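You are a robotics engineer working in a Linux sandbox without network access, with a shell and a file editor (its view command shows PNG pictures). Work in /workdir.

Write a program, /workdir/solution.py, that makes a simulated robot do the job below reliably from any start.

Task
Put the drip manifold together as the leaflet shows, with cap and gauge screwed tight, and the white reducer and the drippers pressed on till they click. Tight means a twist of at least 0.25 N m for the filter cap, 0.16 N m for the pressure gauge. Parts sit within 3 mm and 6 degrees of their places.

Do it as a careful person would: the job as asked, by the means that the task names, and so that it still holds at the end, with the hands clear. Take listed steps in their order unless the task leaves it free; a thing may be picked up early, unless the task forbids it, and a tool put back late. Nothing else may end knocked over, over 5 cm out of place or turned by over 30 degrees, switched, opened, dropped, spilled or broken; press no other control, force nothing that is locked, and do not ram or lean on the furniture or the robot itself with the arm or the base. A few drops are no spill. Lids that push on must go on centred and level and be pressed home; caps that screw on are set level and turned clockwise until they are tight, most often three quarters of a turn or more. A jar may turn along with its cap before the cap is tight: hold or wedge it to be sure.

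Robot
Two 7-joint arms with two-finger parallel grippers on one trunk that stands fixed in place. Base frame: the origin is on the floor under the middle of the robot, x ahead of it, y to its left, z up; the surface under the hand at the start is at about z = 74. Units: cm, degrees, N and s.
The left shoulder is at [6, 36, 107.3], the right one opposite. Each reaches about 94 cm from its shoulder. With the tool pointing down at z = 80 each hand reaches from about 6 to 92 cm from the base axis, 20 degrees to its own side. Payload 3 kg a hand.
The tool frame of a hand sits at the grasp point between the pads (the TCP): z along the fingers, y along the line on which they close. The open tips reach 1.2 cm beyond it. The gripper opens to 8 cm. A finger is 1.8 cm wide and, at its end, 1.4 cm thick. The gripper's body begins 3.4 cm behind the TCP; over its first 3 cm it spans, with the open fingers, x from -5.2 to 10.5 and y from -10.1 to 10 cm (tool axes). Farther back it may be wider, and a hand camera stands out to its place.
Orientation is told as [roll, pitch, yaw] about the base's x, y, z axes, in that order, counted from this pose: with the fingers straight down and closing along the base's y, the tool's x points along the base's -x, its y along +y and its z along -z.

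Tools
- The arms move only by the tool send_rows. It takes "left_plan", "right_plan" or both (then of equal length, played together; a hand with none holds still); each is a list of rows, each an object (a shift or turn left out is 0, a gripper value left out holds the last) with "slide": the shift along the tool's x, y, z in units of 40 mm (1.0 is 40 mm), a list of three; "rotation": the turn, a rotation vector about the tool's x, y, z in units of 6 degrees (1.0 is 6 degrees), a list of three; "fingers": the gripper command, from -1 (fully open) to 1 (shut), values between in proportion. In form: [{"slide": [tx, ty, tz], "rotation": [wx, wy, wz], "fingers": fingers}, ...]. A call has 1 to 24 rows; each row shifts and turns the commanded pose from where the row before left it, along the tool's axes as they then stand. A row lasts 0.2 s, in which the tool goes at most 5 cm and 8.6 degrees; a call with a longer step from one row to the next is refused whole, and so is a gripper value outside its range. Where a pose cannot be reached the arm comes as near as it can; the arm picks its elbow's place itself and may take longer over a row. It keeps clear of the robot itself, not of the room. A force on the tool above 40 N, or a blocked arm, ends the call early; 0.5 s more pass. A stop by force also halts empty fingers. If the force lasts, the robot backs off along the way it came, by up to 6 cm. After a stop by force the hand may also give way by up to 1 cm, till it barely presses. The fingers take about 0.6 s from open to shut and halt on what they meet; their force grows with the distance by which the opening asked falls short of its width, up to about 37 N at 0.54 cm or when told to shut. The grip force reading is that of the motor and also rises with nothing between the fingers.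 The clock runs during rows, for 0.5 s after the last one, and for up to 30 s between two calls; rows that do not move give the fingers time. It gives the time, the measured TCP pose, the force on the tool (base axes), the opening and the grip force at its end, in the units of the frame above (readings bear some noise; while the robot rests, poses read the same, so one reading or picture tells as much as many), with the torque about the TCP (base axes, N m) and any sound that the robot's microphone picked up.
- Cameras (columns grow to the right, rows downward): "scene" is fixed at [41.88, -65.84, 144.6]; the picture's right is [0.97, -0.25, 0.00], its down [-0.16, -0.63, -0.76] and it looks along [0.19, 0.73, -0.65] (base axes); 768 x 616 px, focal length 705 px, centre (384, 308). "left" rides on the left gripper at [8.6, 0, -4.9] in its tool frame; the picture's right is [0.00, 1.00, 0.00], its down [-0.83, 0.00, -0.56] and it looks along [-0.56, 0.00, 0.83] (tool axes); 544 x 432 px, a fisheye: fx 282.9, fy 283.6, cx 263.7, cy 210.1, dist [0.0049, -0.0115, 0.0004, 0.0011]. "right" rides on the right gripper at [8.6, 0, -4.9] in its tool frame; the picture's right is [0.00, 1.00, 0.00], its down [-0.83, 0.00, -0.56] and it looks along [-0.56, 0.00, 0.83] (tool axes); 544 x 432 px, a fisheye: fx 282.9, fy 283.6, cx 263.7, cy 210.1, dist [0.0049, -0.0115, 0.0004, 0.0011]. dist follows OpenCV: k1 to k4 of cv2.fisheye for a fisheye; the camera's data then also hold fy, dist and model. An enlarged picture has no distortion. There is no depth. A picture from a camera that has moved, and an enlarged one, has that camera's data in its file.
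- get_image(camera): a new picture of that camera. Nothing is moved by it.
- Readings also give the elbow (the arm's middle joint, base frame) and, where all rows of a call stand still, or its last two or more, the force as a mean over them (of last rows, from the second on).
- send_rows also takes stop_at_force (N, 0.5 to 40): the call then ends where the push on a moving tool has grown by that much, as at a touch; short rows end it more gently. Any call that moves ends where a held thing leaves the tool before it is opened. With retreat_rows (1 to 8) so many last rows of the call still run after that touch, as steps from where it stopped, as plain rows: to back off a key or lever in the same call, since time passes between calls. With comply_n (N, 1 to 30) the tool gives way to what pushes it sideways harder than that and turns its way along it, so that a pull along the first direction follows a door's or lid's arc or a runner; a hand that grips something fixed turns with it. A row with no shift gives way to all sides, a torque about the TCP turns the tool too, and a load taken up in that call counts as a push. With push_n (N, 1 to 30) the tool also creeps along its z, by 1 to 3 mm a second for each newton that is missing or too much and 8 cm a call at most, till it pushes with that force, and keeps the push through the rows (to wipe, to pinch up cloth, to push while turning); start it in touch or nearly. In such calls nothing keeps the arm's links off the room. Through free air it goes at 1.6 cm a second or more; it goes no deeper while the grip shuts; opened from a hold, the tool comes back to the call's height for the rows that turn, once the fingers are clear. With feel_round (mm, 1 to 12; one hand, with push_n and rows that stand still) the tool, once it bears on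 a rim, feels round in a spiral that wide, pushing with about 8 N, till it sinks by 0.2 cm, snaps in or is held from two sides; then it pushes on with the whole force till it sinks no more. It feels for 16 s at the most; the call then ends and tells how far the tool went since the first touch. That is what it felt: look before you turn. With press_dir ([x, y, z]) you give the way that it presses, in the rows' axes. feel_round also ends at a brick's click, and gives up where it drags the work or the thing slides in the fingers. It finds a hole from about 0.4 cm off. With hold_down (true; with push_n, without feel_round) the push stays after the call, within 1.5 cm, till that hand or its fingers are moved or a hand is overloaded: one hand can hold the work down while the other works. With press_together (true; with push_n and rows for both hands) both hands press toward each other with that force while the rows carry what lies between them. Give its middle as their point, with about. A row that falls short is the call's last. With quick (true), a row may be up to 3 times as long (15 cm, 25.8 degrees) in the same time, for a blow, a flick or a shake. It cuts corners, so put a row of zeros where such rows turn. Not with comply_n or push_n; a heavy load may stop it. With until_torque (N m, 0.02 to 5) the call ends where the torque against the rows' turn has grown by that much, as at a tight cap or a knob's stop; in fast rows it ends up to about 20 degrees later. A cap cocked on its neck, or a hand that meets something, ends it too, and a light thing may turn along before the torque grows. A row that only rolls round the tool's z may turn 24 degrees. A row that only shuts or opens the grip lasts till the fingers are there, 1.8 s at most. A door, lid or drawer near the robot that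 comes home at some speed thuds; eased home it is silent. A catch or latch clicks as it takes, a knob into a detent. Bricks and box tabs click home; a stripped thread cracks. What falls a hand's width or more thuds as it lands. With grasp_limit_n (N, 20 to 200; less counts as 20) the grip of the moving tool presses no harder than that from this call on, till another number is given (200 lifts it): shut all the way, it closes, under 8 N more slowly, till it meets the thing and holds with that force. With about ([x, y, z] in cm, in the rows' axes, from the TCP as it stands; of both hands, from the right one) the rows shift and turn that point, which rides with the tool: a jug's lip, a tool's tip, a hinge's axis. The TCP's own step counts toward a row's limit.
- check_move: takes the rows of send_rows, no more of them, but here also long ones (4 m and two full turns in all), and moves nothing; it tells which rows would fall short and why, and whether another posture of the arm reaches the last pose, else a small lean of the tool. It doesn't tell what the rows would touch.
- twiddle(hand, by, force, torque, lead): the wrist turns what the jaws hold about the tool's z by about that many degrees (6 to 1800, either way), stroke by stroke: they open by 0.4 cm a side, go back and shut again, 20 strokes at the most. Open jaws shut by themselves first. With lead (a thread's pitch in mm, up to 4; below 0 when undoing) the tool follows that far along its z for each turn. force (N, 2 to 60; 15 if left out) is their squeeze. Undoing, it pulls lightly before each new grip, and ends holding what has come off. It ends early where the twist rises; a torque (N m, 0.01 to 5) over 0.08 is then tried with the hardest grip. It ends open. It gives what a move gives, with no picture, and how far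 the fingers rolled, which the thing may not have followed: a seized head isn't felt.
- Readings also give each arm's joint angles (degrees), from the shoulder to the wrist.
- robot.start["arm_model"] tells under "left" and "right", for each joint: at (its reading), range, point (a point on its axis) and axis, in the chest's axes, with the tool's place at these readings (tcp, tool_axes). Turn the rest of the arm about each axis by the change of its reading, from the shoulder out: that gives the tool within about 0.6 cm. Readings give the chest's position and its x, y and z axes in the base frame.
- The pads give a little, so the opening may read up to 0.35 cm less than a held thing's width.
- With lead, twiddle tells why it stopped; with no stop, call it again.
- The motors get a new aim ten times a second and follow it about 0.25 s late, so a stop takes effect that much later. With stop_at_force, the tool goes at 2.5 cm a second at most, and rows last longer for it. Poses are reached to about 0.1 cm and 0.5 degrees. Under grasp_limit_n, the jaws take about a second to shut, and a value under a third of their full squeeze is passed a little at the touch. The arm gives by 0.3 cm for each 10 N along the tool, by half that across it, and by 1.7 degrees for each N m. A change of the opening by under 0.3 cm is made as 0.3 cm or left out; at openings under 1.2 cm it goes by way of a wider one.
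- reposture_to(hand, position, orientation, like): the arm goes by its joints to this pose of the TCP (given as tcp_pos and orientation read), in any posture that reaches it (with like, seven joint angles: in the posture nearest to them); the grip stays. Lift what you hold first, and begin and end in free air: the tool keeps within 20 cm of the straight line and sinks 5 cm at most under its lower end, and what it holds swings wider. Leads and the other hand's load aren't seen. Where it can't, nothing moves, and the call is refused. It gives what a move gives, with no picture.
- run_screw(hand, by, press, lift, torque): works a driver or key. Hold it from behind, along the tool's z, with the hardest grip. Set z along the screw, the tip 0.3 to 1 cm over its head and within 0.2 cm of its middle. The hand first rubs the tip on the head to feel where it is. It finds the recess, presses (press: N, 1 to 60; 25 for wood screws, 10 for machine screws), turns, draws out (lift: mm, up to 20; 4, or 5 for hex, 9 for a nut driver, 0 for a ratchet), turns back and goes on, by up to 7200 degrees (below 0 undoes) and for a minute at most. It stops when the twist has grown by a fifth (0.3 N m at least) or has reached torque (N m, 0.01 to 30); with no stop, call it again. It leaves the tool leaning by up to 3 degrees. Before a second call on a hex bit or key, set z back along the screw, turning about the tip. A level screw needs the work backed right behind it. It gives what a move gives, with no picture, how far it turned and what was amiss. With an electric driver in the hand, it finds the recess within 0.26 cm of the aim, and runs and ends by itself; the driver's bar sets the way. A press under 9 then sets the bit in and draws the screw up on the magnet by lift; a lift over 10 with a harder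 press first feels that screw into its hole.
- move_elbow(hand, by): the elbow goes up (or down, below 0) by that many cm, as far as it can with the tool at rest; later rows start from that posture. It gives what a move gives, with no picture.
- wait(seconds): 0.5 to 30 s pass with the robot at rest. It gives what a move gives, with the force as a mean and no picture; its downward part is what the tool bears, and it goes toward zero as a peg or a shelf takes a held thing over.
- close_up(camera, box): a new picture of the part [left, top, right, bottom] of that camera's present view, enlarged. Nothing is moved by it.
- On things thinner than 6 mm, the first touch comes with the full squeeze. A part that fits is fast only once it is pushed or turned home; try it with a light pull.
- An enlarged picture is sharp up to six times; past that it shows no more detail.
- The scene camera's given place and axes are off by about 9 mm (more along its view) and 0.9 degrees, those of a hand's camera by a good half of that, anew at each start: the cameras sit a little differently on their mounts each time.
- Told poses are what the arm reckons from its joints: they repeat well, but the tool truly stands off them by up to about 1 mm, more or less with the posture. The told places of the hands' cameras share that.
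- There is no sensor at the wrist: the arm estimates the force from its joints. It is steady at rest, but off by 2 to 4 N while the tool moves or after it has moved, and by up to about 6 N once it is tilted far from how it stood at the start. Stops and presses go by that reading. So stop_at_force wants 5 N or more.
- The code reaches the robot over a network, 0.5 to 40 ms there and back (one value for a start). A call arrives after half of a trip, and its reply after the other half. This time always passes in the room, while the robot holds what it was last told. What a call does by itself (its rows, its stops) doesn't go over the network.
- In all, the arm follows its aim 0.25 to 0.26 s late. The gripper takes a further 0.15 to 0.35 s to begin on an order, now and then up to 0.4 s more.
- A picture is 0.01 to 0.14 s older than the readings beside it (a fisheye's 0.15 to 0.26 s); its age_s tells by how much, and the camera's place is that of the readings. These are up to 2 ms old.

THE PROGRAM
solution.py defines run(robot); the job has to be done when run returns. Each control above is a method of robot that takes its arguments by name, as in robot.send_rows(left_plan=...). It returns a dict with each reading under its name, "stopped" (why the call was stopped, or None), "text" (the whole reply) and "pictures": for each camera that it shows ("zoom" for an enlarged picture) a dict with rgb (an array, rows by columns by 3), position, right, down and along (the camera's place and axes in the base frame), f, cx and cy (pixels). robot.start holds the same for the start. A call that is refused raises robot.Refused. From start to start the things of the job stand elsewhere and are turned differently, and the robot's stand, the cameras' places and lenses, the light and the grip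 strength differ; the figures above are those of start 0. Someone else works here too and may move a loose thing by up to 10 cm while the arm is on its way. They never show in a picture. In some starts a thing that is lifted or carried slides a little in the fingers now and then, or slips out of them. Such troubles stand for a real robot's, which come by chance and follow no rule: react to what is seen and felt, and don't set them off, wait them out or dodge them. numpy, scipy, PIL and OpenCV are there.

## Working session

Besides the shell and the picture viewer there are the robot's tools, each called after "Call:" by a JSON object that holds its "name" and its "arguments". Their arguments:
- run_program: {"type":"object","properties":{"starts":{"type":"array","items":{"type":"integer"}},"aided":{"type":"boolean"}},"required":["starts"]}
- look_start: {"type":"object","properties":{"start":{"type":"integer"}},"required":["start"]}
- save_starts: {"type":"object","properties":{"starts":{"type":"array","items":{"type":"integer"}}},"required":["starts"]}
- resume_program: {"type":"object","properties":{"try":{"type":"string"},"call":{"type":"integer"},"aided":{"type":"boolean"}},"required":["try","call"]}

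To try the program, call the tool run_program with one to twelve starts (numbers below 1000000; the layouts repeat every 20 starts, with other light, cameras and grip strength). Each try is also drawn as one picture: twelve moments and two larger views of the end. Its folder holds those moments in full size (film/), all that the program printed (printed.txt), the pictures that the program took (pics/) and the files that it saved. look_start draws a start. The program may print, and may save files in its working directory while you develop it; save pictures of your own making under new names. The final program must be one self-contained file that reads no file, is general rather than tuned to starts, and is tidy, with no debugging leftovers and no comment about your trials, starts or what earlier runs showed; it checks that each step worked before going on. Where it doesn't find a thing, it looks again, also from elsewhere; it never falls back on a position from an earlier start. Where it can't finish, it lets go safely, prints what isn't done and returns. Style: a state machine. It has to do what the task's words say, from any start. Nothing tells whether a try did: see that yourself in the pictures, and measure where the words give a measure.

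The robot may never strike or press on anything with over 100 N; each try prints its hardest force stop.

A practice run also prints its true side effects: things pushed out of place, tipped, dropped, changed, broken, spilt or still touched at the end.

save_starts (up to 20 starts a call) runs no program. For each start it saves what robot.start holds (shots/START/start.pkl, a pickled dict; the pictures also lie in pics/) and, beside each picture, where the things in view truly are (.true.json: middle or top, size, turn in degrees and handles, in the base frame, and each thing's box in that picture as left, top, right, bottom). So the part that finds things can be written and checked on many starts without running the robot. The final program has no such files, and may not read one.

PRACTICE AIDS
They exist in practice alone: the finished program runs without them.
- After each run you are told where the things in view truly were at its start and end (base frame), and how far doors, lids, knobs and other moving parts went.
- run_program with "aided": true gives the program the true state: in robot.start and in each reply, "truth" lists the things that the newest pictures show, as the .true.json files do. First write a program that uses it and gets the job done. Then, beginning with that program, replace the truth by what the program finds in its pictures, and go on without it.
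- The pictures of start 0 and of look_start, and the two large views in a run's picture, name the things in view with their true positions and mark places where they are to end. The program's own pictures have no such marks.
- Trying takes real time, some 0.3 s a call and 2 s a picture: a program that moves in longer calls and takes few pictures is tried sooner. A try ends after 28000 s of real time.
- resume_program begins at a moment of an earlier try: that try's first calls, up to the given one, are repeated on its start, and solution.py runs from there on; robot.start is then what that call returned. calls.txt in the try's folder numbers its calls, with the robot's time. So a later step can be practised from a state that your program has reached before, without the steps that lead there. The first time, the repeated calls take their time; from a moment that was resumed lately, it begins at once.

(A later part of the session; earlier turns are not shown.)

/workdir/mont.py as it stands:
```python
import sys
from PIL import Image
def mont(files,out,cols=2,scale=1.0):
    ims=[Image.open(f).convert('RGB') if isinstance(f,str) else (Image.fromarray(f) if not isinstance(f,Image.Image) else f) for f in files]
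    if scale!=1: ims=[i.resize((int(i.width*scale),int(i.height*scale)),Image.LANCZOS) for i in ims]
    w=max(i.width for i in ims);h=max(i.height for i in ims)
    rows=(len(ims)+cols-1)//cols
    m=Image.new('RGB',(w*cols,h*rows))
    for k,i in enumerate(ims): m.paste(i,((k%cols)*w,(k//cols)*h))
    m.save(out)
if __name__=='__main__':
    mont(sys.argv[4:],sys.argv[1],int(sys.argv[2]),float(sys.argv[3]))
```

```bash
cd /workdir && cat src/60_plan.py
```

```text
# ---------------------------------------------------------------- the leaflet's steps, and planning

State = enum.Enum("State", "SURVEY CALIBRATE MAP SEARCH CHOOSE LOOK PICK SET_DOWN HAND_OVER BRING "
                           "LET_GO LAY TAMP SCREW PRESS CHECK REGRIP RECOVER FINISH DONE")

# place: of the fitted part's middle, in the manifold's frame; entry and touch: the heights above it at which
# the part is still free and at which it first bears; then: the state that fastens it; torque: what is tight.
Step = namedtuple("Step", "kind place entry touch then torque", defaults=[0.0])
STEPS = [Step(FILTER, (0, HOUSING_Y, 7.0), 4.6, 0.0, State.LET_GO),
         Step(SEAL, (0, HOUSING_Y, 6.65), 4.6, 3.7, State.LAY),
         Step(CAP, (0, HOUSING_Y, 8.8), 3.6, 0.6, State.SCREW, 0.25),
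         Step(GAUGE, (0, STUD_Y, 7.0), 1.6, 0.6, State.SCREW, 0.16),
         Step(REDUCER, (0, NIPPLE_Y, 8.5), 2.5, 0.17, State.PRESS),
         *(Step(kind, SOCKETS[socket] + 0.65 * EZ, 1.9, 0.2, State.PRESS) for kind, socket in
           ((RED, 0), (RED, 4), (GREEN, 2), (GREEN, 3), (YELLOW, 1), (YELLOW, 5)))]

HOVER = 3.5
HOLD_TILTS = (0, -8, -16, -24, 8, 16, 24)
MEETING = (48.0, 0.0)
SEAL_WALL = 2.15
GOOD_GRASP, IMPOSSIBLE = 5.0, 60.0
DICE = np.random.default_rng(0)
Seat = namedtuple("Seat", "cost hand tilt yaws")
Grasp = namedtuple("Grasp", "cost hand part pose width span then seat x", defaults=[None, None])


def cheapest(options, judge):
    """The best of (cost, ...) options; judge gives one with its full cost, which is no lower, or None."""
    best = None
    for option in sorted(options, key=lambda option: option[0]):
        if best and option[0] >= best[0]:
            break
        judged = judge(option)
        if judged and (not best or judged[0] < best[0]):
            best = judged
    return best


def crowding(gap):
    """A cost for having little room."""
    return 1 / min(gap, 0.8) - 1 / 0.8


def usual_hold(kind, tilt):
    """The part's frame in the tool's, when it is held for fitting."""
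    if kind is SEAL:
        return Frame((0, SEAL_WALL, kind.grips.hold), aim(0, tilt)).inverse()
    return Frame((0, 0, kind.grips.hold), aim(0, tilt)).inverse()


def tilt_of(held):
    """0 for a part that is held from its outlet end, -90 crosswise, -180 from its inlet end."""
    return (math.degrees(math.atan2(held.axis[0], -held.axis[2])) + 270) % 360 - 270


def seat_pose(hand, step, held, yaw, height):
    """The tool pose that holds the part upright, this high above its place."""
    axes = swing(aim(yaw) @ held.axis, EZ) @ aim(yaw)
    return Frame(hand.manifold(step.place) + height * EZ - axes @ held.p, axes)


def open_width(kind):
    """An opening that frees a fitted part."""
    return 1.6 if kind is SEAL else 2 * max(r for r, low, high in kind.drums if high > kind.grips.hold - 1.2) + 0.8


def holds_for_fitting(hand, kind):
    return -0.45 < hand.width - (open_width(kind) - 0.8) < 0.3


def plan_seat(hand, step, held, solids):
    """The yaw at which the hand can fit the part; for screwing, the longest clockwise run of yaws."""
    middle = hand.bearing(hand.manifold(step.place)) - 45 * hand.side
    lowest = step.entry if step.then is State.LAY else 0.0
    costs = {}
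    for yaw in middle + np.arange(140, -141, -10):
        low, high = (seat_pose(hand, step, held, yaw, height) for height in (lowest, step.entry + 1))
        if hand.reaches(low) and hand.reaches(high):
            gap = hand_room(low, open_width(step.kind), solids, ample=0.8)
            if gap > 0.1:
                costs[yaw] = hand.strain(low) + crowding(gap) + abs(yaw - middle - 30 * hand.side) / 150
    tilt = tilt_of(held)
    if step.then is State.SCREW:
        good = [yaw for yaw in costs if costs[yaw] < 5]
        runs = [[yaw for _, yaw in run] for _, run in
                itertools.groupby(enumerate(good), lambda item: round(item[1] - middle + 10 * item[0]))]
        seats = [Seat(abs(tilt) / 4 + np.mean([costs[yaw] for yaw in run]) + 30 / len(run), hand, tilt, run)
                 for run in runs if len(run) > 4]
    else:
        seats = [Seat(abs(tilt) / 4 + cost, hand, tilt, [yaw]) for yaw, cost in costs.items()]
    return min(seats, key=lambda seat: seat.cost, default=None)


def plan_seats(hands, step, solids):
    seats = [plan_seat(hand, step, usual_hold(step.kind, tilt), solids) for hand in hands for tilt in HOLD_TILTS]
    return [seat for seat in seats if seat]


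def plan_tamping(hand, step, yaw, solids):
    """A pose of the hand on the seated seal, the fingers closing as nearly as can be along this yaw, or None."""
    options = []
    for tilt, flip, swerve in itertools.product(HOLD_TILTS, (90, -90), (0, 15, -15, 30, -30, 50, -50, 75, -75)):
        pose = Frame(hand.manifold(step.place), aim(yaw + flip + swerve, tilt)).slid((0, 0, -FINGERTIP))
        if hand.reaches(pose) and hand.reaches(pose.moved(HOVER * EZ)) and hand_room(pose, 6.6, solids) > 0.2:
            options.append((abs(tilt) / 4 + abs(swerve) / 10 + hand.strain(pose), pose))
    return min(options, key=lambda option: option[0], default=(0, None))[1]


def on_post(part):
    return part.kind is SEAL and part.frame.p[2] > TABLE + 1.9 and abs(part.frame.axis[2]) > 0.97


def fitting_grasps(part, seat):
    """For a part that stands: the hand that fits it takes it as it will hold it there."""
    if part.frame.axis[2] > 0.97 and not on_post(part):
        hold = usual_hold(part.kind, seat.tilt).inverse()
        for yaw in range(0, 360, 15):
            pose = Frame(part.frame.p, swing(EZ, part.frame.axis) @ turn(EZ, yaw)) @ hold
            yield Grasp(seat.cost, seat.hand, part, pose, 0, 0, State.BRING, seat)


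def passing_grasps(part, seat):
    """For a part that lies or stands on its head: the other hand takes it by its inlet end."""
    axis = part.frame.axis
    if part.kind is SEAL or axis[2] > 0.4:
        return
    yaws = range(0, 360, 15) if axis[2] < -0.97 else [heading(axis)]
    for yaw, tilt in itertools.product(yaws, (0, 15, 30, 42) if axis[2] < -0.4 else (0,)):
        pose = Frame(part.frame((0, 0, part.kind.grips.handle)), aim(yaw, tilt))
        opening = seat.tilt - tilt_of(pose.inverse() @ part.frame)
        if opening > 70:
            cost = seat.cost + tilt / 15 + abs(opening - 90) / 10
            yield Grasp(cost, seat.hand.other, part, pose, 0, 0, State.HAND_OVER, seat)


def seal_grasps(part, hand):
    """To move the seal: across it while it is on its post, else by its wall."""
    up = swing(EZ, part.frame.axis * np.sign(part.frame.axis[2]))
    for yaw in range(0, 360, 15):
        out = up @ turn(EZ, yaw) @ EY
        ways = [(0, (0, 0, SEAL.grips.hold), aim(yaw))] if on_post(part) else [
            (abs(tilt) / 8 + 8 * max(0, -out[2]), SEAL_WALL * out + SEAL.grips.hold * EZ, aim(yaw + flip, tilt))
            for flip in (0, 180) for tilt in (0, -15, 15, -28)]
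        for cost, offset, axes in ways:
            yield Grasp(cost, hand, part, Frame(part.frame.p + offset, axes), 0, 0, State.SET_DOWN)


def straddle(part, pose):
    """The pose shifted so that the part is midway between the fingers, and the part's width there."""
    q = pose.local(part.frame(part.kind.skin))
    between = q[(abs(q[:, 0]) < 0.95) & (q[:, 2] < 2.5), 1]
    if not len(between):
        return pose, 0.0
    return pose.slid((0, (between.max() + between.min()) / 2, 0)), np.ptp(between)


def off_ground(part, pose, width, clear):
    """The pose drawn back till the fingertips clear what the part rests on."""
    ground = part.frame(part.kind.skin)[:, 2].min()
    ground = ground if ground > TABLE + 0.6 and not on_post(part) else TABLE
    back = max(0, ground + clear - pose(finger_skin(round(width, 1)))[:, 2].min()) / -pose.axis[2]
    return pose.slid((0, 0, -back))


def judge_grasp(grasp, solids):
    """The grasp with its opening and its full cost; None if it can't be made."""
    hand, part, pose = grasp.hand, grasp.part, grasp.pose
    if hand.overreach(pose) or hand.overreach(pose.moved(HOVER * EZ)):
        return None
    if part.kind is SEAL and not on_post(part):
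        span, widths, clear = 0.6, (1.6, 1.25), 0.05
    else:
        (pose, span), clear, solids = straddle(part, pose), 0.14, solids + part.solids()
        widths = [width for width in span + np.array([2.0, 1.3, 0.85, 0.6]) if 1.2 < width < 8]
    judged = []
    for width in widths:
        raised = off_ground(part, pose, width, clear)
        gap = hand_room(raised, width, solids, ample=0.8)
        if gap > 0.1:
            cost = grasp.cost + crowding(gap) + hand.strain(raised) - 0.05 * (width - widths[0])
            judged.append(grasp._replace(cost=cost, pose=raised, width=width, span=span))
    return min(judged, key=lambda grasp: grasp.cost, default=None)


def free_grasp(hand, part, solids, x):
    """Any hold that serves to move the part; its cost is over IMPOSSIBLE if it can't be made.

    x holds the tool's yaw, tilt and lean, its shifts along its x, y and z, and the opening to spare.
    """
    yaw, tilt, lean, along, aside, back, spare = x
    kind, standing = part.kind, abs(part.frame.axis[2]) > 0.97
    ends = part.frame(np.outer(kind.ends, EZ))
    spot = ends[ends[:, 2].argmax()] - 0.8 * EZ if standing else part.frame((0, 0, kind.grips.waist))
    pose, span = straddle(part, Frame(spot + turn(EZ, yaw) @ (along, 0, 0), aim(yaw, tilt, lean)))
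    width = float(np.clip(span + spare + 2 * abs(aside), 1.25, 8))
    pose = off_ground(part, pose.slid((0, aside, -back)), width, 0.14)
    axis = pose.local(np.linspace(*ends, 30))
    edge = abs(axis[:, 0]).min()
    depth = axis[abs(axis[:, 0]) < edge + 0.4, 2].min() + 0.6 * standing
    skew = math.degrees(math.asin(min(1, abs(part.frame.axis @ pose.R[:, 1]))))
    gap = hand_room(pose, width, solids, ample=0.8)
    cost = (np.interp(skew, (0, 25, 45, 65, 90), (0, 2.5, 5, 5, 2)) + abs(tilt) / 10 + abs(lean) / 4 + abs(along)
            + 1.5 * abs(aside) + 6 * edge + 6 * max(0, depth - 0.5) + crowding(max(gap, 0.1)) + hand.strain(pose))
    excess = np.maximum(0, [4 * (0.1 - gap), 4 * (edge - 0.45), 4 * (depth - 1.15), 0.3 - span,
                            span + 2 * abs(aside) + 0.3 - width, hand.overreach(pose, 0.6)]).sum()
    cost = IMPOSSIBLE + 100 * excess + cost / 10 if excess else cost
    return Grasp(cost, hand, part, pose, width, span, State.SET_DOWN, x=x)


def plan_move(hands, part, solids, former=None):
    """The best grasp by which to move the part, or None: a plain one or the former one, else one searched for."""
    if part.kind is SEAL:
        return cheapest([grasp for hand in hands for grasp in seal_grasps(part, hand)],
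                        lambda grasp: judge_grasp(grasp, solids))
    solids = [solid for solid in solids if solid.distance(part.frame.p) < 20] + part.solids()
    slacks = {hand: hand.slack(Frame(part.frame.p, aim())) for hand in hands}
    hands = [hand for hand in hands if slacks[hand] > min(2, max(slacks.values()) - 3)]
    tried = [free_grasp(hand, part, solids, (yaw, 0, 0, 0, 0, 0, spare)) for hand in hands
             for yaw in heading(part.frame.axis) + np.arange(0, 360, 15) for spare in (1.4, 0.7)]
    enough = GOOD_GRASP
    if former and former.x is not None:
        tried.append(free_grasp(former.hand, part, solids, former.x))
        enough = max(enough, former.cost + 2)
    best = min(tried, key=lambda grasp: grasp.cost)
    for sector, fair in ((120, 13), (30, 21), (20, IMPOSSIBLE)):
        for hand, twist in itertools.product(hands, range(-195, 165, sector)):
            if best.cost < enough:
                return best
            yaw = hand.bearing(part.frame.p) - 45 * hand.side + twist
            bounds = [(yaw, yaw + sector), (-30, 55), (-22, 22), (-2.3, 2.3), (-3, 3), (0, 1), (0.5, 2)]
            x = differential_evolution(lambda x: free_grasp(hand, part, solids, x).cost, bounds, popsize=7,
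                                       maxiter=36, seed=DICE, polish=False, tol=0, recombination=0.9).x
            best = min(best, free_grasp(hand, part, solids, x), key=lambda grasp: grasp.cost)
        enough = max(enough, fair)
    return best if best.cost < IMPOSSIBLE else None


def plan_grasp(hands, parts, seats, bench, detour, former=None):
    """The best way to take one of the parts toward a seat: straight, passed on, or, at a cost, moved first."""
    solids = {part: bench.solids(part) for part in parts}
    options = [grasp for part in parts for seat in seats
               for grasp in (*fitting_grasps(part, seat), *passing_grasps(part, seat)) if grasp.hand in hands]
    direct = cheapest(options, lambda grasp: judge_grasp(grasp, solids[grasp.part]))
    detour += min((seat.cost for seat in seats), default=0)
    if direct and direct.cost < detour:
        return direct
    moved = min(filter(None, (plan_move(hands, part, solids[part], former) for part in parts)),
                key=lambda grasp: grasp.cost, default=None)
    return direct if not moved or direct and direct.cost < moved.cost + detour else moved


def plan_set_down(hand, axes, width, solids, picker):
    """A pose that sets the load down in the open, turned so that the picker, and best both hands, can take it."""
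    kind, held = hand.load.kind, hand.held
    axis = axes @ held.axis
    rise = math.degrees(math.asin(np.clip(axis[2], -1, 1)))
    rises = [rest.rise for rest in kind.rests + kind.tumbles] + [-90] * (kind in (SEAL, FILTER))
    rise = min(rises, key=lambda other: abs(other - rise))
    rested = Frame(R=swing(axis, turn(EZ, heading(axis)) @ turn(EY, -rise) @ EX) @ axes)
    lying = abs(rise) < 80

    def judge(option):
        cost, spot, share, yaw = option
        level = turn(EZ, yaw - heading(axis)) @ blend(Frame(R=axes), rested, share).R
        depth = min((hand.load_skin() @ level.T)[:, 2].min(), (finger_skin(round(width, 1)) @ level.T)[:, 2].min() - 0.08)
        pose = Frame((*(spot - level @ held.p)[:2], TABLE - depth), level)
        if hand.reaches(pose, 3) and hand_room(pose, width, solids) > 0.5:
            for taker in (hand, hand.other):
                taken = Frame(spot, aim(yaw if lying else taker.bearing(spot)))
                cost += (20 if taker is picker else 2) * (taker.strain(taken) > 1 or not taker.reaches(taken))
            return cost + hand.strain(pose) + gap_between(Frame(R=level), Frame(R=hand.pose.R))[1] / 200, pose

    spots = level_grid((53, 0), (9, 30), 3.0, TABLE + 1).reshape(-1, 3)
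    gaps = np.min([solid.distance(spots) for solid in solids], axis=0)
    costs = 2 * np.maximum(0, 10 - gaps) + np.linalg.norm(spots - hand.pose.p, axis=1) / 12
    costs += np.maximum(0, abs(spots[:, 1] - (10 * picker.side if picker else 0)) - 16) / 3
    options = [(costs[i] + 20 * (1 - share) + lying * abs(yaw) / 60, spots[i], share, yaw)
               for i in np.argsort(costs)[:10] if gaps[i] > 4.5
               for share in (1, 0.75, 0.5, 0.25, 0) for yaw in range(-180, 180, 15)]
    best = cheapest(options, judge)


def plan_meeting(giver, tilt, solids):
    """The giver's pose and the taker's axes for passing the load on, the two hands in a V."""
    kind = giver.load.kind
    half = (tilt - tilt_of(giver.held)) / 2
    axes = aim(90 * giver.side, -half)
    for z in np.arange(TABLE + 7, TABLE + 30):
        pose = Frame((*MEETING, z), aim(-90 * giver.side, -half))
        taking = Frame((pose @ giver.held)((0, 0, kind.grips.hold)), axes)
        if min(hand_room(pose, 6.0, solids, giver.load_skin()), hand_room(taking, 6.0, solids)) > 1.5:
            break
    return pose, axes


def plan_route(hand, goal, width, solids):
    """Poses that lead clear of the solids to the goal, no higher than need be; None if there is no way."""
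    start, load = hand.order, hand.load_skin()
    need = min(1.2, min(hand_room(pose, width, solids, load) for pose in (start, goal)) - 0.1)

    def lifted(pose, z, back):
        via = Frame((*pose.p[:2], max(z, pose.p[2])), pose.R)
        inward = unit((hand.shoulder - pose.p) * (1, 1, 0))
        via = via.moved(back * inward)
        return via.moved(inward * np.clip(min(2.0, hand.slack(pose)) - hand.slack(via), 0, 10) * 1.1)

    low = min(start.p[2], goal.p[2])
    ways = [(rise + 1.5 * back + 3 * early, rise, back, early) for rise in (0, 2, 4, 6, 9, 12, 16, 22, 28)
            for back in (0, 6, 14) for early in range(3 if back else 1)]
    for _, rise, back, early in sorted(ways):
        z = low + rise
        vias = [lifted(start, z, 0), lifted(start, z, back), lifted(goal, z, back), lifted(goal, z, 0), goal]
        vias = vias[:3] + vias[4:] if early == 1 else vias[1:] if early == 2 else vias
        goals = []
        for via in vias:
            if max(gap_between(via, goals[-1] if goals else start)) > 0.3 or via is goal:
                goals.append(via)
        poses = hand.through(goals, 1.5, 7.5)
        if all(hand.reaches(pose, 0.3) or max(gap_between(pose, start)) < 8 for pose in poses[::2]):
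            if all(hand_room(pose, width, solids, load, 1.3) > need for pose in poses):
                return goals
    return None


def plan_viewpoints(hand, target, points, solids, yaw=None):
    """Poses from which the hand's camera sees the points best, from different sides."""
    bearing, scored = hand.bearing(target), []
    for swerve, tilt, distance in itertools.product(range(-120, 121, 30), (15, 32, 0, -15), (20, 25, 31)):
        pose = facing(target, bearing + swerve, tilt, distance)
        if hand.reaches(pose, 2) and pose.p[2] > TABLE + 9:
            hidden = 1 - in_sight(pose(hand.mount.p), points, solids).mean()
            turning = abs(wrap(bearing + swerve - (bearing if yaw is None else yaw)))
            scored.append((12 * hidden + abs(tilt - 15) / 20 + distance / 8 + turning / 120 + hand.strain(pose), pose))
    chosen = []
    for _, pose in sorted(scored, key=lambda item: item[0]):
        eye = pose(CAMERA.p)
        if all(np.linalg.norm(eye - other(CAMERA.p)) > 9 for other in chosen) and hand_room(pose, 8.0, solids) > 2:
            chosen.append(pose)
            yield pose
```

```bash
cd /workdir && sed -n 1,290p src/70_job.py
```

```text
# ---------------------------------------------------------------- the job

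SURVEY_POSES = [(56, 17, 108, 0, 12), (52, 42, 106, 0, 18), (73, 40, 106, -25, 0)]
NOOKS = [(8, -3), (7, 12), (6, 25), (3, -22), (-1, -9), (-9, 6), (18, -24), (14, 38), (-14, -34), (-16, 44)]
SETBACKS_PER_STEP = 12


class Progress:
    """How the present step has gone so far."""

    def __init__(self):
        self.setbacks, self.moves, self.retries = 0.0, 0, 0
        self.errand, self.turned, self.felt, self.sighting = None, 0.0, False, None


class Job:
    """The state machine: each state is the method of its name, and gives the next state."""

    def __init__(self, robot):
        self.rig, self.bench = Rig(robot), Bench(step.kind for step in STEPS)
        self.steps, self.progress = list(STEPS), Progress()
        self.views, self.early = [], None
        self.seats, self.grasp, self.hand, self.seat = [], None, None, None
        self.troubles = (Trouble, robot.Refused)
        for hand in self.rig.hands:
            hand.gain = colour_gain(View(robot.start["pictures"][hand.name], hand))
            self.views.append(self.rig.view(hand, robot.start["pictures"][hand.name]))

    @property
    def step(self):
        return self.steps[0]

    def run(self):
        state = State.SURVEY
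        while state is not State.DONE:
            try:
                log('==', state.name, self.step.kind.name if self.steps else '')  #DEV
                state = getattr(self, state.name.lower())()
            except self.troubles as trouble:
                print("trouble in %s: %s" % (state.name, trouble))
                self.progress.setbacks += 1
                state = State.RECOVER
            if self.progress.setbacks > SETBACKS_PER_STEP and state is not State.DONE:
                state = State.FINISH

    # ---- getting about

    def obstacles(self, hand):
        return self.bench.solids() + hand.other.solids(1.0)

    def travel(self, hand, goal, width=None):
        """Go round what is in the way; the fingers go to the width meanwhile, if there is room for that."""
        solids, wider = self.obstacles(hand), max(hand.width, width or 0)
        roomy = width and min(hand_room(pose, wider, solids) for pose in (hand.order, goal)) > 1
        if width and not roomy and width < hand.width:
            self.rig.grip(hand, width)
        goals = plan_route(hand, goal, wider if roomy else hand.width, solids)
        if not goals:
            hand.mishaps.append(goal)
            raise Trouble("the %s hand has no free way" % hand.name)
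        self.rig.move(hand, *goals, width=width if roomy else None)
        if width and abs(hand.width - width) > 0.35:
            self.rig.grip(hand, width)

    def park(self, hand):
        if gap_between(hand.pose, hand.park)[0] > 1:
            self.travel(hand, hand.park, None if hand.load else 8.0)
        self.rig.untwist(hand)

    def take_over(self, hand):
        """This hand works next; the other one keeps out of its way."""
        self.hand, self.bench.manifold = hand, hand.manifold or self.bench.manifold
        self.park(hand.other)

    # ---- finding things

    def survey(self):
        """Look at the whole table with both hands."""
        for hand in self.rig.hands if self.bench.manifold else ():
            self.park(hand)
        shift = (-3.0, 2.0, 1.5) * np.array(self.progress.setbacks % 3)
        for x, y, z, yaw, tilt in SURVEY_POSES:
            self.move_both({hand: Frame(np.add((x, y, z), shift) * (1, hand.side, 1), aim(yaw * hand.side, tilt))
                            for hand in self.rig.hands})
            self.views += [self.rig.look(hand) for hand in self.rig.hands]
        self.move_both({hand: hand.park for hand in self.rig.hands})
        return State.MAP if all(hand.manifold for hand in self.rig.hands) else State.CALIBRATE

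    def move_both(self, goals):
        stopped = self.rig.send({hand: hand.through([goal]) + [goal] * 3 for hand, goal in goals.items()},
                                width=8.0)
        if stopped:
            raise Trouble(stopped)

    def calibrate(self):
        """Find the manifold; its sockets then tell each hand where its camera sits and where the manifold is."""
        likeness, manifold = max((match_sockets(view, (70, -5), (20, 34), range(-16, 17, 4), 0.2)
                                  for view in self.views), key=lambda found: found[0])
        log('manifold %.2f' % likeness, manifold.p)  #DEV
        if likeness < 0.45:
            raise Trouble("the manifold is not in sight")
        self.bench.manifold = manifold
        self.bench.find_slabs(self.views)
        for hand in self.rig.hands:
            self.take_over(hand)
            marks, target = [], manifold(SOCKET_TOP * EZ)
            for swerve, tilt in ((-60, 5), (0, 18), (60, 5)):
                poses = (facing(target, hand.bearing(target) + swerve * (1 - k / 40), tilt - k, 24 + k / 2)
                         for k in range(int(self.progress.setbacks), 40))
                for pose in poses:
                    if hand.reaches(pose, 1.5) and pose.p[2] > TABLE + 17 and hand_room(pose, 8.0, self.obstacles(hand)) > 2.5:
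                        self.travel(hand, pose)
                        marks += socket_marks(self.rig.zoom(hand, manifold(corners((-5, -7, 5), (5, 7, 6)))), manifold)
                        self.views += [self.rig.look(hand)] if swerve else []
                        break
            if len(marks) < 10:
                raise Trouble("the sockets don't show clearly")
            mount, manifold, _ = solve_mount(marks, [], manifold)
            pads = pad_marks([view for view in self.views if view.hand is hand], mount)
            mount, manifold, misfit = solve_mount(marks, pads, manifold)
            log('calibrated', len(marks), len(pads), manifold.p, mount.p, round(misfit, 3))  #DEV
            if misfit > 0.03:
                raise Trouble("the views of the sockets don't agree")
            hand.mount, hand.manifold = mount, manifold
        self.bench.find_slabs(self.views)
        return State.MAP

    def map(self):
        self.bench.find_loose(self.views)
        self.bench.loose = [part for part in self.bench.loose if part.support]
        self.views = []
        return State.CHOOSE

    def search(self):
        """Look closely into the nooks in which the survey may miss a part."""
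        kind = self.step.kind
        self.bench.fallen.add(kind)
        for x, y in NOOKS:
            spot = self.bench.manifold((x, y, 1))
            hand = max(self.rig.hands, key=lambda hand: hand.slack(Frame(spot, aim())))
            self.take_over(hand)
            points = spot + corners((-2, -4, 0), (2, 4, 0.5))
            for pose in itertools.islice(plan_viewpoints(hand, spot, points, self.obstacles(hand)), 1):
                self.travel(hand, pose, 8.0)
                self.bench.find_loose([self.rig.look(hand)], (spot[:2], (18, 18)))
            if self.bench.of_kind(kind):
                return State.CHOOSE
        self.progress.setbacks += 3
        raise Trouble("no %s is to be found" % kind.name)

    def choose(self):
        """Settle which part is taken next, by which hand and how."""
        if not self.steps:
            return State.FINISH
        if not self.bench.of_kind(self.step.kind):
            return State.SEARCH
        self.seats = plan_seats(self.rig.hands, self.step, self.bench.solids())
        if self.early is None:
            self.early = [part.frame.p for part in self.bench.loose if self.would_be_shut_in(part)]
        parts = self.bench.of_kind(self.step.kind)
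        if self.early:
            spot = self.early.pop()
            parts = [min(self.bench.loose, key=lambda part: np.linalg.norm(part.frame.p - spot))]
        elif not self.seats:
            parts = []
        self.grasp = self.plan(self.rig.hands, parts) or self.make_room(parts)
        log('chosen', self.grasp)  #DEV
        return State.LOOK

    def plan(self, hands, parts, former=None):
        seats = self.seats if all(part.kind is self.step.kind for part in parts) else []
        return plan_grasp(hands, parts, seats, self.bench, 8 + 4 * self.progress.moves, former)

    def would_be_shut_in(self, part):
        """Whether the parts that are fitted before it will keep the hands from this one."""
        earlier = itertools.takewhile(lambda step: step.kind is not part.kind, self.steps)
        steps = [*earlier, next(step for step in self.steps if step.kind is part.kind)]
        steps = steps if part.kind in (RED, GREEN, YELLOW) else steps[:-1]
        added = [solid for step in steps for solid in step.kind.solids(Frame(self.bench.manifold(step.place)))]
        if part.kind is SEAL or room(part.frame.p, added, 14) > 13:
            return False
        later = plan_move(self.rig.hands, part, self.bench.fixed() + added)
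        if later and later.cost < 7:
            return False
        now = plan_move(self.rig.hands, part, self.bench.solids(part))
        return bool(now) and (not later or later.cost > now.cost + 2)

    def make_room(self, parts):
        """A grasp on a neighbour that keeps the hands from the parts, or from their place."""
        spots = [part.frame.p for part in parts] or [self.bench.manifold(self.step.place)]
        gaps = {part: min(np.linalg.norm(part.frame.p - spot) for spot in spots)
                for part in self.bench.loose if part not in parts and not on_post(part)}
        for part in sorted(gaps, key=gaps.get):
            grasp = gaps[part] < 12 and plan_move(self.rig.hands, part, self.bench.solids(part))
            if grasp:
                return grasp
        self.progress.setbacks += 3
        raise Trouble("no hand can get at the %s" % self.step.kind.name)

    def look(self):
        """See the chosen part and what lies round it from close by, and plan the grasp anew."""
        hand, known = self.grasp.hand, self.grasp.part
        kind, views, found = known.kind, [], []
        self.take_over(hand)
        poses = plan_viewpoints(hand, known.frame.p, known.frame(kind.skin[::7]),
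                                self.bench.solids(known) + hand.other.solids(1.0), tool_yaw(self.grasp.pose))
        for pose in itertools.islice(poses, 3):
            self.travel(hand, pose, 8.0)
            views.append(self.rig.look(hand))
            self.bench.find_loose(views, (known.frame.p[:2], (14, 14)))
            found = [part for part in self.bench.of_kind(kind) if part.support]
            if found:
                break
        if not found:
            self.lose(kind, "is no longer where it was")
        part = min(found, key=lambda part: np.linalg.norm(part.frame.p - known.frame.p))
        self.bench.refit_rack(views[-1])
        self.sharpen(hand, part)
        if np.linalg.norm(part.frame.p - known.frame.p) > 1.0:
            self.progress.setbacks += 0.25
            return State.CHOOSE
        self.grasp = self.plan([hand], [part], self.grasp)
        log('planned', self.grasp)  #DEV
        if not self.grasp:
            raise Trouble("the %s hand can't get at the %s" % (hand.name, kind.name))
        return State.PICK

    def sharpen(self, hand, part):
        """Correct the part's frame from an enlarged picture; False if the part should show but doesn't."""
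        view = self.rig.zoom(hand, part.kind.box(part.frame, 0.9), self.bench.solids(part))
        if view.shows(part.frame(part.kind.skin)).mean() < 0.45:
            log('hidden')  #DEV
            return True
        support, frame = locate_resting(part.kind, part.frame, [view], 0.2, (0.3, 0.2, 0.12, 0.08, 0.05), 0.5)
        log('sharpen %.2f' % support, frame.p - part.frame.p, 'turn %.1f' % angle_between(frame.axis, part.frame.axis), frame.p, frame.axis)  #DEV
        if support < 0.4 or np.linalg.norm(frame.p - part.frame.p) > 0.6:
            return False
        part.frame = frame
        return True

    # ---- handling a part

    def pick(self):
        """Take the part, and make sure by the opening that the fingers hold it as planned."""
        rig, grasp = self.rig, self.grasp
        hand, part, before = grasp.hand, grasp.part, grasp.part.frame
        self.travel(hand, grasp.pose.moved(HOVER * EZ), grasp.width)
        if not self.sharpen(hand, part):
            self.progress.setbacks += 0.5
            return State.LOOK
        turned = turn(EZ, heading(part.frame.axis) - heading(before.axis) if abs(before.axis[2]) < 0.9 else 0)
        pose = Frame((*part.frame.p[:2], before.p[2]) + turned @ (grasp.pose.p - before.p), turned @ grasp.pose.R)
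        if on_post(part):
            pose.p[2] = TABLE + SEAL.rests[0].height + SEAL.grips.hold
        rig.move(hand, pose.moved((HOVER - 0.6) * EZ))
        if rig.feel(hand, pose, force=7, step=0.5) > 0.3:
            hand.mishaps.append(pose)
            raise Trouble("the fingers met something on the way to the %s" % part.kind.name)
        rig.shut(hand)
        held = (hand.pose if part.kind is SEAL else straddle(part, hand.pose)[0]).inverse() @ part.frame
        if on_post(part):
            narrowest, widest, held.p[2] = 1.0, 4.2, 1.08
            self.strip_seal(hand, pose)
        elif grasp.then is State.SET_DOWN:
            narrowest, widest = 0.3, grasp.span + 0.4
        else:
            narrowest, widest = max(0.3, grasp.span - 0.45), grasp.span + 0.3
        if not narrowest < hand.width < widest:
            hand.mishaps.append(pose)
            rig.release(hand, grasp.width)
            raise Trouble("the fingers missed the %s" % part.kind.name)
        hand.load, hand.held, self.seat, self.progress.errand = part, held, grasp.seat, grasp.then
        self.bench.loose.remove(part)
        rig.move(hand, pose.moved(HOVER * EZ), step=1.2)
        return grasp.then

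    def strip_seal(self, hand, pose):
        """Draw the pinched seal just over the boss of its post, where it folds flat between the fingers."""
        for lift in (0.64, 0.95):
            self.rig.send({hand: [pose.moved((lift - 0.32) * EZ)] + [pose.moved(lift * EZ)] * 5}, free=False)
            self.rig.wait(0.7)
            log('strip', hand)  #DEV
            if hand.width < 4.2:
                break

    def set_down(self):
        """Put the load where there is room for a better grasp."""
        hand = self.hand
        part, picker = hand.load, None
        if part.kind is self.step.kind and self.seats:
```

```bash
cd /workdir && sed -n 290,560p src/70_job.py; cat dev.py mk.py
```

```text
        if part.kind is self.step.kind and self.seats:
            fitter = min(self.seats, key=lambda seat: seat.cost).hand
            picker = fitter if part.kind is SEAL or (hand.pose @ hand.held).axis[2] > 0.9 else fitter.other
        width = 6.2 if part.kind is SEAL and hand.width > 1.0 else min(8.0, max(1.6, hand.width + 1.5))
        pose = plan_set_down(hand, hand.pose.R, width, self.obstacles(hand), picker)
        if not pose:
            raise Trouble("there is no room to set the %s down" % part.kind.name)
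        self.travel(hand, pose.moved(1.5 * EZ))
        self.rig.feel(hand, pose.moved(-0.03 * EZ), step=0.35)
        part.frame = hand.pose @ hand.held
        self.rig.release(hand, width)
        self.bench.loose.append(part)
        if part.kind is self.step.kind:
            self.progress.moves += 1
            self.progress.setbacks += 0.5
        self.rig.move(hand, hand.pose.moved((HOVER + 1) * EZ), step=1.5)
        return State.CHOOSE

    def see_load(self, hand):
        """Look how the part lies in the fingers by now."""
        kind = hand.load.kind
        view = self.rig.zoom(hand, kind.box(hand.pose @ hand.held, 1.0))
        support, held = find_in_hand(kind, hand.held, view)
        shift, degrees = np.linalg.norm(held.p - hand.held.p), angle_between(held.axis, hand.held.axis)
        log('in hand %.2f' % support, held.p - hand.held.p, 'turn %.1f' % degrees, held.p, held.axis)  #DEV
        if support > 0.4:
            hand.held = blend(hand.held, held, 1.0 if shift > 0.2 or degrees > 3 else 0.5)

    def hand_over(self):
        """The other hand takes the part along its axis."""
        rig, giver, taker = self.rig, self.hand, self.hand.other
        part, kind, hold = giver.load, giver.load.kind, usual_hold(giver.load.kind, self.seat.tilt)
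        meeting, axes = plan_meeting(giver, self.seat.tilt, self.bench.solids())
        self.travel(giver, meeting)
        self.see_load(giver)
        frame = giver.pose @ giver.held

        def taking():
            return Frame(frame((0, 0, kind.grips.hold)), swing(axes @ hold.axis, frame.axis) @ axes)

        self.travel(taker, taking().slid((0, 0, -6 - kind.ends[1])), open_width(kind) + 0.6)
        rig.move(taker, taking().slid((0, 0, -2.5 - kind.ends[1])), step=2.5)
        for _ in range(3):
            rig.check_load(giver)
            view = rig.zoom(taker, kind.box(frame, 0.9))
            support, seen = locate(kind.shaded, frame, [view], 0.15 * np.eye(3),
                                   3 * np.array([axes[:, 1], np.cross(axes[:, 1], frame.axis)]),
                                   (0.4, 0.3, 0.2, 0.1, 0.06, 0.04))
            log('by taker %.2f' % support, seen.p - frame.p, 'turn %.1f' % angle_between(seen.axis, frame.axis))  #DEV
            if support > 0.4:
                frame = seen
                break
            self.see_load(giver)
            frame = giver.pose @ giver.held
        else:
            raise Trouble("the %s doesn't show to the other hand" % kind.name)
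        rig.move(taker, taking().slid((0, 0, -2.4)), step=1.5)
        if rig.feel(taker, taking(), force=7, step=0.5) > 0.35:
            raise Trouble("the hands met before the %s was between the fingers" % kind.name)
        rig.shut(taker)
        if not holds_for_fitting(taker, kind):
            rig.grip(taker, open_width(kind) + 0.6)
            rig.check_load(giver)
            raise Trouble("the other hand missed the %s" % kind.name)
        taker.load, taker.held, giver.load = part, taker.pose.inverse() @ frame, None
        taker.held.p[1], self.progress.errand = 0, State.BRING
        rig.grip(giver, giver.width + 2.2)
        rig.move(giver, giver.pose.slid((0, 0, -8)), step=2)
        self.take_over(taker)
        return State.BRING

    def bring(self):
        """Set the part on its place, till it bears; the camera tells least well how far off it is, so try about that."""
        rig, hand, step = self.rig, self.hand, self.step
        for farther in (0.0, 0.25, -0.25):
            seat = self.seat = plan_seat(hand, step, hand.held, self.bench.solids()) or self.seat
            self.travel(hand, seat_pose(hand, step, hand.held, seat.yaws[0], step.entry + 0.8))
            self.see_load(hand)
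            held, rig.sounds, self.progress.turned = hand.held.moved(farther * EX), "", 0.0
            rig.move(hand, seat_pose(hand, step, held, seat.yaws[0], step.entry), step=0.6)
            lowest = step.touch - (0.0 if step.then is State.LAY else 0.4)
            rig.feel(hand, seat_pose(hand, step, held, seat.yaws[0], lowest), step=0.35)
            height = self.height(hand)
            log('bears at %.2f' % height)  #DEV
            if height < step.touch + 0.35:
                hand.held = held
                return step.then
            rig.move(hand, hand.pose.moved((step.entry + 0.8 - height) * EZ), step=0.6)
        raise Trouble("the %s doesn't go onto its place" % step.kind.name)

    def height(self, hand):
        """How high the held part is above its place."""
        return (hand.pose(hand.held.p) - hand.manifold(self.step.place))[2]

    # ---- fastening a part

    def let_go(self):
        self.rig.release(self.hand, open_width(self.step.kind))
        return State.CHECK

    def lay(self):
        """Let the seal fall round the filter and the neck."""
        self.rig.release(self.hand, open_width(SEAL))
        self.rig.wait(0.6)
        return State.CHECK

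    def tamp(self):
        """Centre a seal that hangs askew between the fingers, and press it down with their tips."""
        rig, hand = self.rig, self.hand
        self.progress.setbacks += 2
        high = -self.progress.sighting.axis
        pose = plan_tamping(hand, self.step, heading(high), self.bench.solids())
        if not pose:
            raise Trouble("the hand can't get at the seal")
        self.travel(hand, pose.moved(5.5 * EZ), 6.6)
        rig.feel(hand, pose.moved(0.1 * EZ))
        for width in (4.8, 6.2):
            rig.grip(hand, width)
        rig.move(hand, pose.moved(4.5 * EZ), step=1.5)
        rig.grip(hand, 4.15)
        rig.feel(hand, pose.moved(0.45 * EZ), step=0.35)
        rig.release(hand, 5.6)
        return State.CHECK

    def screw(self):
        """Turn the part clockwise, stroke by stroke, till it resists with well over the twist asked."""
        rig, hand, step = self.rig, self.hand, self.step
        yaws = np.arange(self.seat.yaws[0], self.seat.yaws[-1] - 1, -8)[:25]
        axis = Frame(hand.manifold(step.place))
        total, stops = 0.0, 0
        while total < 2200:
            start = hand.order
            poses = [axis @ Frame(R=turn(EZ, yaw - yaws[0])) @ axis.inverse() @ start for yaw in yaws[1:]]
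            stopped = rig.send({hand: poses}, free=False, push_n=4, press_dir=(-start.R[2]).tolist(),
                               until_torque=1.8 * step.torque)
            turned = (heading(start.R[:, 1]) - heading(hand.pose.R[:, 1]) + 20) % 360 - 20
            total += turned
            log('stroke %.0f total %.0f' % (turned, total), hand, stopped or '')  #DEV
            hold = usual_hold(step.kind, self.seat.tilt)
            rig.release(hand, open_width(step.kind))
            stops = stops + 1 if stopped and "torque" in stopped and (not stops or turned < 35) else 0
            if stops > 1:
                return State.CHECK
            back = np.arange(yaws[0] - turned + 4, yaws[0], 8)
            rig.send({hand: [seat_pose(hand, step, hold, yaw, 0.3) for yaw in [*back, yaws[0], yaws[0], yaws[0]]]})
            rig.shut(hand)
            if abs(hand.width - (open_width(step.kind) - 0.9)) > 0.4:
                break
        rig.release(hand, open_width(step.kind))
        raise Trouble("the %s doesn't get tight" % step.kind.name)

    def press(self):
        """Push the part down, a little harder each time, till it clicks; with no click, a light pull has to tell."""
        rig, hand = self.rig, self.hand
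        rig.shut(hand, 200)
        start, idle = hand.order, hand.force[2]
        for depth in np.arange(0.7, 2.3, 0.25):
            stopped = rig.send({hand: hand.through([start.moved(-depth * EZ)], 0.5)}, free=False)
            log('press %.1f height %.2f' % (depth, self.height(hand)), hand, stopped or '')  #DEV
            if "snap" in rig.sounds or stopped or hand.force[2] - idle > 30:
                break
        if "snap" not in rig.sounds:
            rig.send({hand: [hand.pose]}, free=False)
            if rig.feel(hand, hand.pose.moved(0.6 * EZ), step=0.15) < 0.35:
                raise Trouble("the %s did not click" % self.step.kind.name)
        rig.release(hand, open_width(self.step.kind))
        return State.CHECK

    def check(self):
        """See that the part sits in its place."""
        rig, hand, step = self.rig, self.hand, self.step
        home, solids = Frame(hand.manifold(step.place)), self.bench.solids()
        rig.move(hand, hand.pose.moved(max(4.0, step.kind.ends[1] + 2) * EZ), step=1.8)
        others = plan_viewpoints(hand, home.p, home(step.kind.skin[::7]), self.obstacles(hand))
        views = []
        for pose in itertools.chain([None], itertools.islice(others, 1)):
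            if pose:
                self.travel(hand, pose, 8.0)
            views.append(rig.zoom(hand, step.kind.box(home, 2.5 if step.kind is SEAL else 1.2), solids))
            support, frame = find_on_seat(step.kind, home, views)
            shift, lean = np.linalg.norm(frame.p - home.p), angle_between(frame.axis, EZ)
            log('check %.2f' % support, frame.p - home.p, 'lean %.1f' % lean)  #DEV
            if self.progress.felt or support > 0.55 and shift < 0.3 and lean < 6:
                self.bench.fitted.append(Part(step.kind, home))
                self.steps.pop(0)
                self.progress = Progress()
                return State.CHOOSE
        if step.kind is not SEAL:
            return State.REGRIP
        if support < 0.5:
            self.lose(SEAL, "is not round the neck")
        self.progress.sighting = frame
        return State.TAMP

    def regrip(self):
        """Feel for a part that doesn't show well on its place, and fasten it once more."""
        rig, hand, step = self.rig, self.hand, self.step
        hold = usual_hold(step.kind, self.seat.tilt)
        pose = seat_pose(hand, step, hold, self.seat.yaws[0], 0.0)
        self.travel(hand, pose.moved((step.kind.ends[1] + 2.5) * EZ), open_width(step.kind))
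        rig.feel(hand, pose)
        rig.shut(hand)
        if not holds_for_fitting(hand, step.kind):
            rig.release(hand, open_width(step.kind))
            self.lose(step.kind, "is not on its place")
        hand.load, hand.held, self.progress.felt = Part(step.kind, pose @ hold), hold, True
        return step.then

    # ---- when things go wrong, and the end

    def lose(self, kind, how):
        self.bench.fallen.add(kind)
        self.bench.astray = True
        raise Trouble("the %s %s" % (kind.name, how))

    def withdraw(self):
        """Find out what the hands still hold, and bring them clear, the empty one first."""
        for hand in self.rig.hands:
            hand.order = hand.pose
            if hand.load:
                self.rig.shut(hand)
            if hand.load and hand.width < EMPTY:
                self.bench.fallen.add(hand.load.kind)
                self.bench.astray, hand.load = True, None
        for hand in sorted(self.rig.hands, key=lambda hand: hand.load is not None):
            if self.bench.manifold and gap_between(hand.pose, hand.park)[0] > 1:
                near = np.linalg.norm(hand.pose.p - hand.other.pose.p) < 15
                self.rig.send({hand: hand.through([hand.pose.moved(-6 * hand.pose.axis if near else HOVER * EZ)], 1.5)})
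                self.park(hand)

    def recover(self):
        """Begin the errand anew if a hand still has its part; look afresh if something has fallen or strayed."""
        self.withdraw()
        self.progress.felt = False
        for hand in self.rig.hands:
            if hand.load:
                self.take_over(hand)
                errand, self.progress.retries = self.progress.errand, self.progress.retries + 1
                return errand if self.progress.retries % 3 else State.SET_DOWN
        if self.bench.astray or not all(hand.manifold for hand in self.rig.hands):
            self.bench.astray = False
            return State.SURVEY
        return State.CHOOSE

    def put_away(self):
        for hand in self.rig.hands:
            if hand.load:
                self.take_over(hand)
                self.set_down()

    def finish(self):
        """Leave the hands empty and clear, and tell what isn't done."""
        for action in (self.withdraw, self.put_away, self.put_away, self.withdraw):
            try:
                action()
            except self.troubles as trouble:
                print("trouble in FINISH:", trouble)
        if self.steps:
            print("Not fitted:", ", ".join(step.kind.name for step in self.steps))
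        else:
            print("The manifold is put together.")
        return State.DONE


def run(robot):
    Job(robot).run()
import pickle, glob, json, sys, numpy as np, cv2
from mont import mont
np.set_printoptions(precision=3, suppress=True, linewidth=200)
for f in sorted(glob.glob('/workdir/src/[0-9]*.py')): exec(compile(open(f).read(),f,'exec'))
def draw(view,shape,q,im=None,col=(255,0,255),k=1):
    if im is None: im=cv2.resize(np.clip(view.rgb,0,255).astype(np.uint8),None,fx=k,fy=k,interpolation=cv2.INTER_CUBIC)
    uv=view.pixels(q)
    for c,a,b,t,n in shape.outline(uv,3):
        P=q[a]*(1-t)+q[b]*t
        if not len(P): continue
        ok=view.shows(view.camera(P))
        for (u,v),o in zip((view.pixels(P)+0.5)*k-0.5,ok):
            if abs(u)<5000 and abs(v)<5000: cv2.circle(im,(int(round(u*16)),int(round(v*16))),int(max(10,np.ptp(uv,axis=0).max()*k*16/300)),col if o else (0,255,255),-1,cv2.LINE_AA,4)
    return im
def crop(im,uv,pad=20,size=384):
    lo=uv.min(0)-pad;hi=uv.max(0)+pad;c=(lo+hi)/2;s=(hi-lo).max()/size
    M=np.array([[s,0,c[0]-s*size/2],[0,s,c[1]-s*size/2]])
    return cv2.warpAffine(im,M,(size,size),flags=cv2.INTER_LINEAR|cv2.WARP_INVERSE_MAP)
def shots(run):
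    S=pickle.load(open(f'/workdir/runs/{run}/shots.pkl','rb'))
    return S
def mkview(s,hand=None,screens=True):
    p=dict(s); p['rgb']=cv2.imdecode(s['png'],1)
    h=None
    if s['cam']!='scene':
        h=hand or Hand(s['cam'],1 if s['cam']=='left' else -1)
        if hand is None: h.mount=Frame(*s['mount']); h.gain=s['gain']
        a,b,w=s['poses'][s['cam']]; h.pose=Frame(a,b); h.width=w
    v=View(p,h,[Box(Frame(a,b),-h_,h_) for a,b,h_ in s['screens']] if screens else [])
    v.poses={h:Frame(a,b) for h,(a,b,w) in s['poses'].items()}; v.widths={h:w for h,(a,b,w) in s['poses'].items()}; v.cam=s['cam']; v.who=s['who']
    return v
def truth(start):
    T={}
    for c in ['scene','left','right']:
        for t in json.load(open(f'/workdir/shots/{start%20}/pics/000_{c}.true.json'))['things']: T[(t['name'],tuple(t['centre']))]=t
    return list(T.values())
def hands_for(start):
    import os
    run='007_start%d'%start if start<10 else '008_start%d'%start
    C=pickle.load(open(f'/workdir/runs/{run}/calib.pkl','rb')); H={}
    for n,(p,R,mp,mR,g) in C.items():
        h=Hand(n,1 if n=='left' else -1); h.mount=Frame(p,R); h.manifold=Frame(mp,mR); h.gain=g; H[n]=h
    return H,run
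VERBOSE=False
def log(*a):
    if VERBOSE: print(*a)
def bench_for(start):
    """Bench built from the saved survey (cached)."""
    import os
    H,run=hands_for(start); f=f'/workdir/v/bench{start}.pkl'
    b=Bench([s.kind for s in STEPS]); b.manifold=H['left'].manifold
    K={k.name:k for k in (RED,GREEN,YELLOW,FILTER,SEAL,CAP,GAUGE,REDUCER,RACK,STAND,LEAFLET)}
    if os.path.exists(f):
        sl,lo=pickle.load(open(f,'rb'))
        b.slabs={K[n]:Frame(p,R) for n,p,R in sl}; b.loose=[Part(K[n],Frame(p,R)) for n,p,R in lo]
    else:
        V=[mkview(x,H.get(x['cam'])) for x in shots(run)]; V=[v for v in V if v.lens is not None]
        b.find_slabs(V[2:8]); b.find_loose(V)
        pickle.dump(([(k.name,x.p,x.R) for k,x in b.slabs.items()],[(p.kind.name,p.frame.p,p.frame.R) for p in b.loose]),open(f,'wb'))
    for h in H.values(): h.pose=h.order=h.park; h.width=8.0
    H["left"].other,H["right"].other=H["right"],H["left"]
    return b,(H['left'],H['right'])
import sys,pickle,glob
# mk.py exp_file : builds solution.py with saved calibrations keyed on the start pose
import json
cal={}
for s in range(20):
    run='007_start%d'%s if s<10 else '008_start%d'%s
    C=pickle.load(open(f'/workdir/runs/{run}/calib.pkl','rb'))
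    st=pickle.load(open(f'/workdir/shots/{s}/start.pkl','rb'))
    cal[round(st['pictures']['scene']['f'],2),round(st['pictures']['scene']['position'][0],1)]=(s,{n:[x.tolist() for x in v] for n,v in C.items()})
src=''.join(open(f).read() for f in sorted(glob.glob('/workdir/src/[1-5]*.py'))+['exp/hook.py','exp/tools.py',sys.argv[1]])
src+='\nCAL=%r\n'%cal+'''
def load_cal(rig):
    p=rig.robot.start['pictures']['scene']; s,C=CAL[round(p['f'],2),round(p['position'][0],1)]
    for h in rig.hands:
        a=C[h.name]; h.mount=Frame(a[0],a[1]); h.manifold=Frame(a[2],a[3]); h.gain=np.array(a[4])
    return s
'''
open('/workdir/solution.py','w').write(src); print(len(cal))
```

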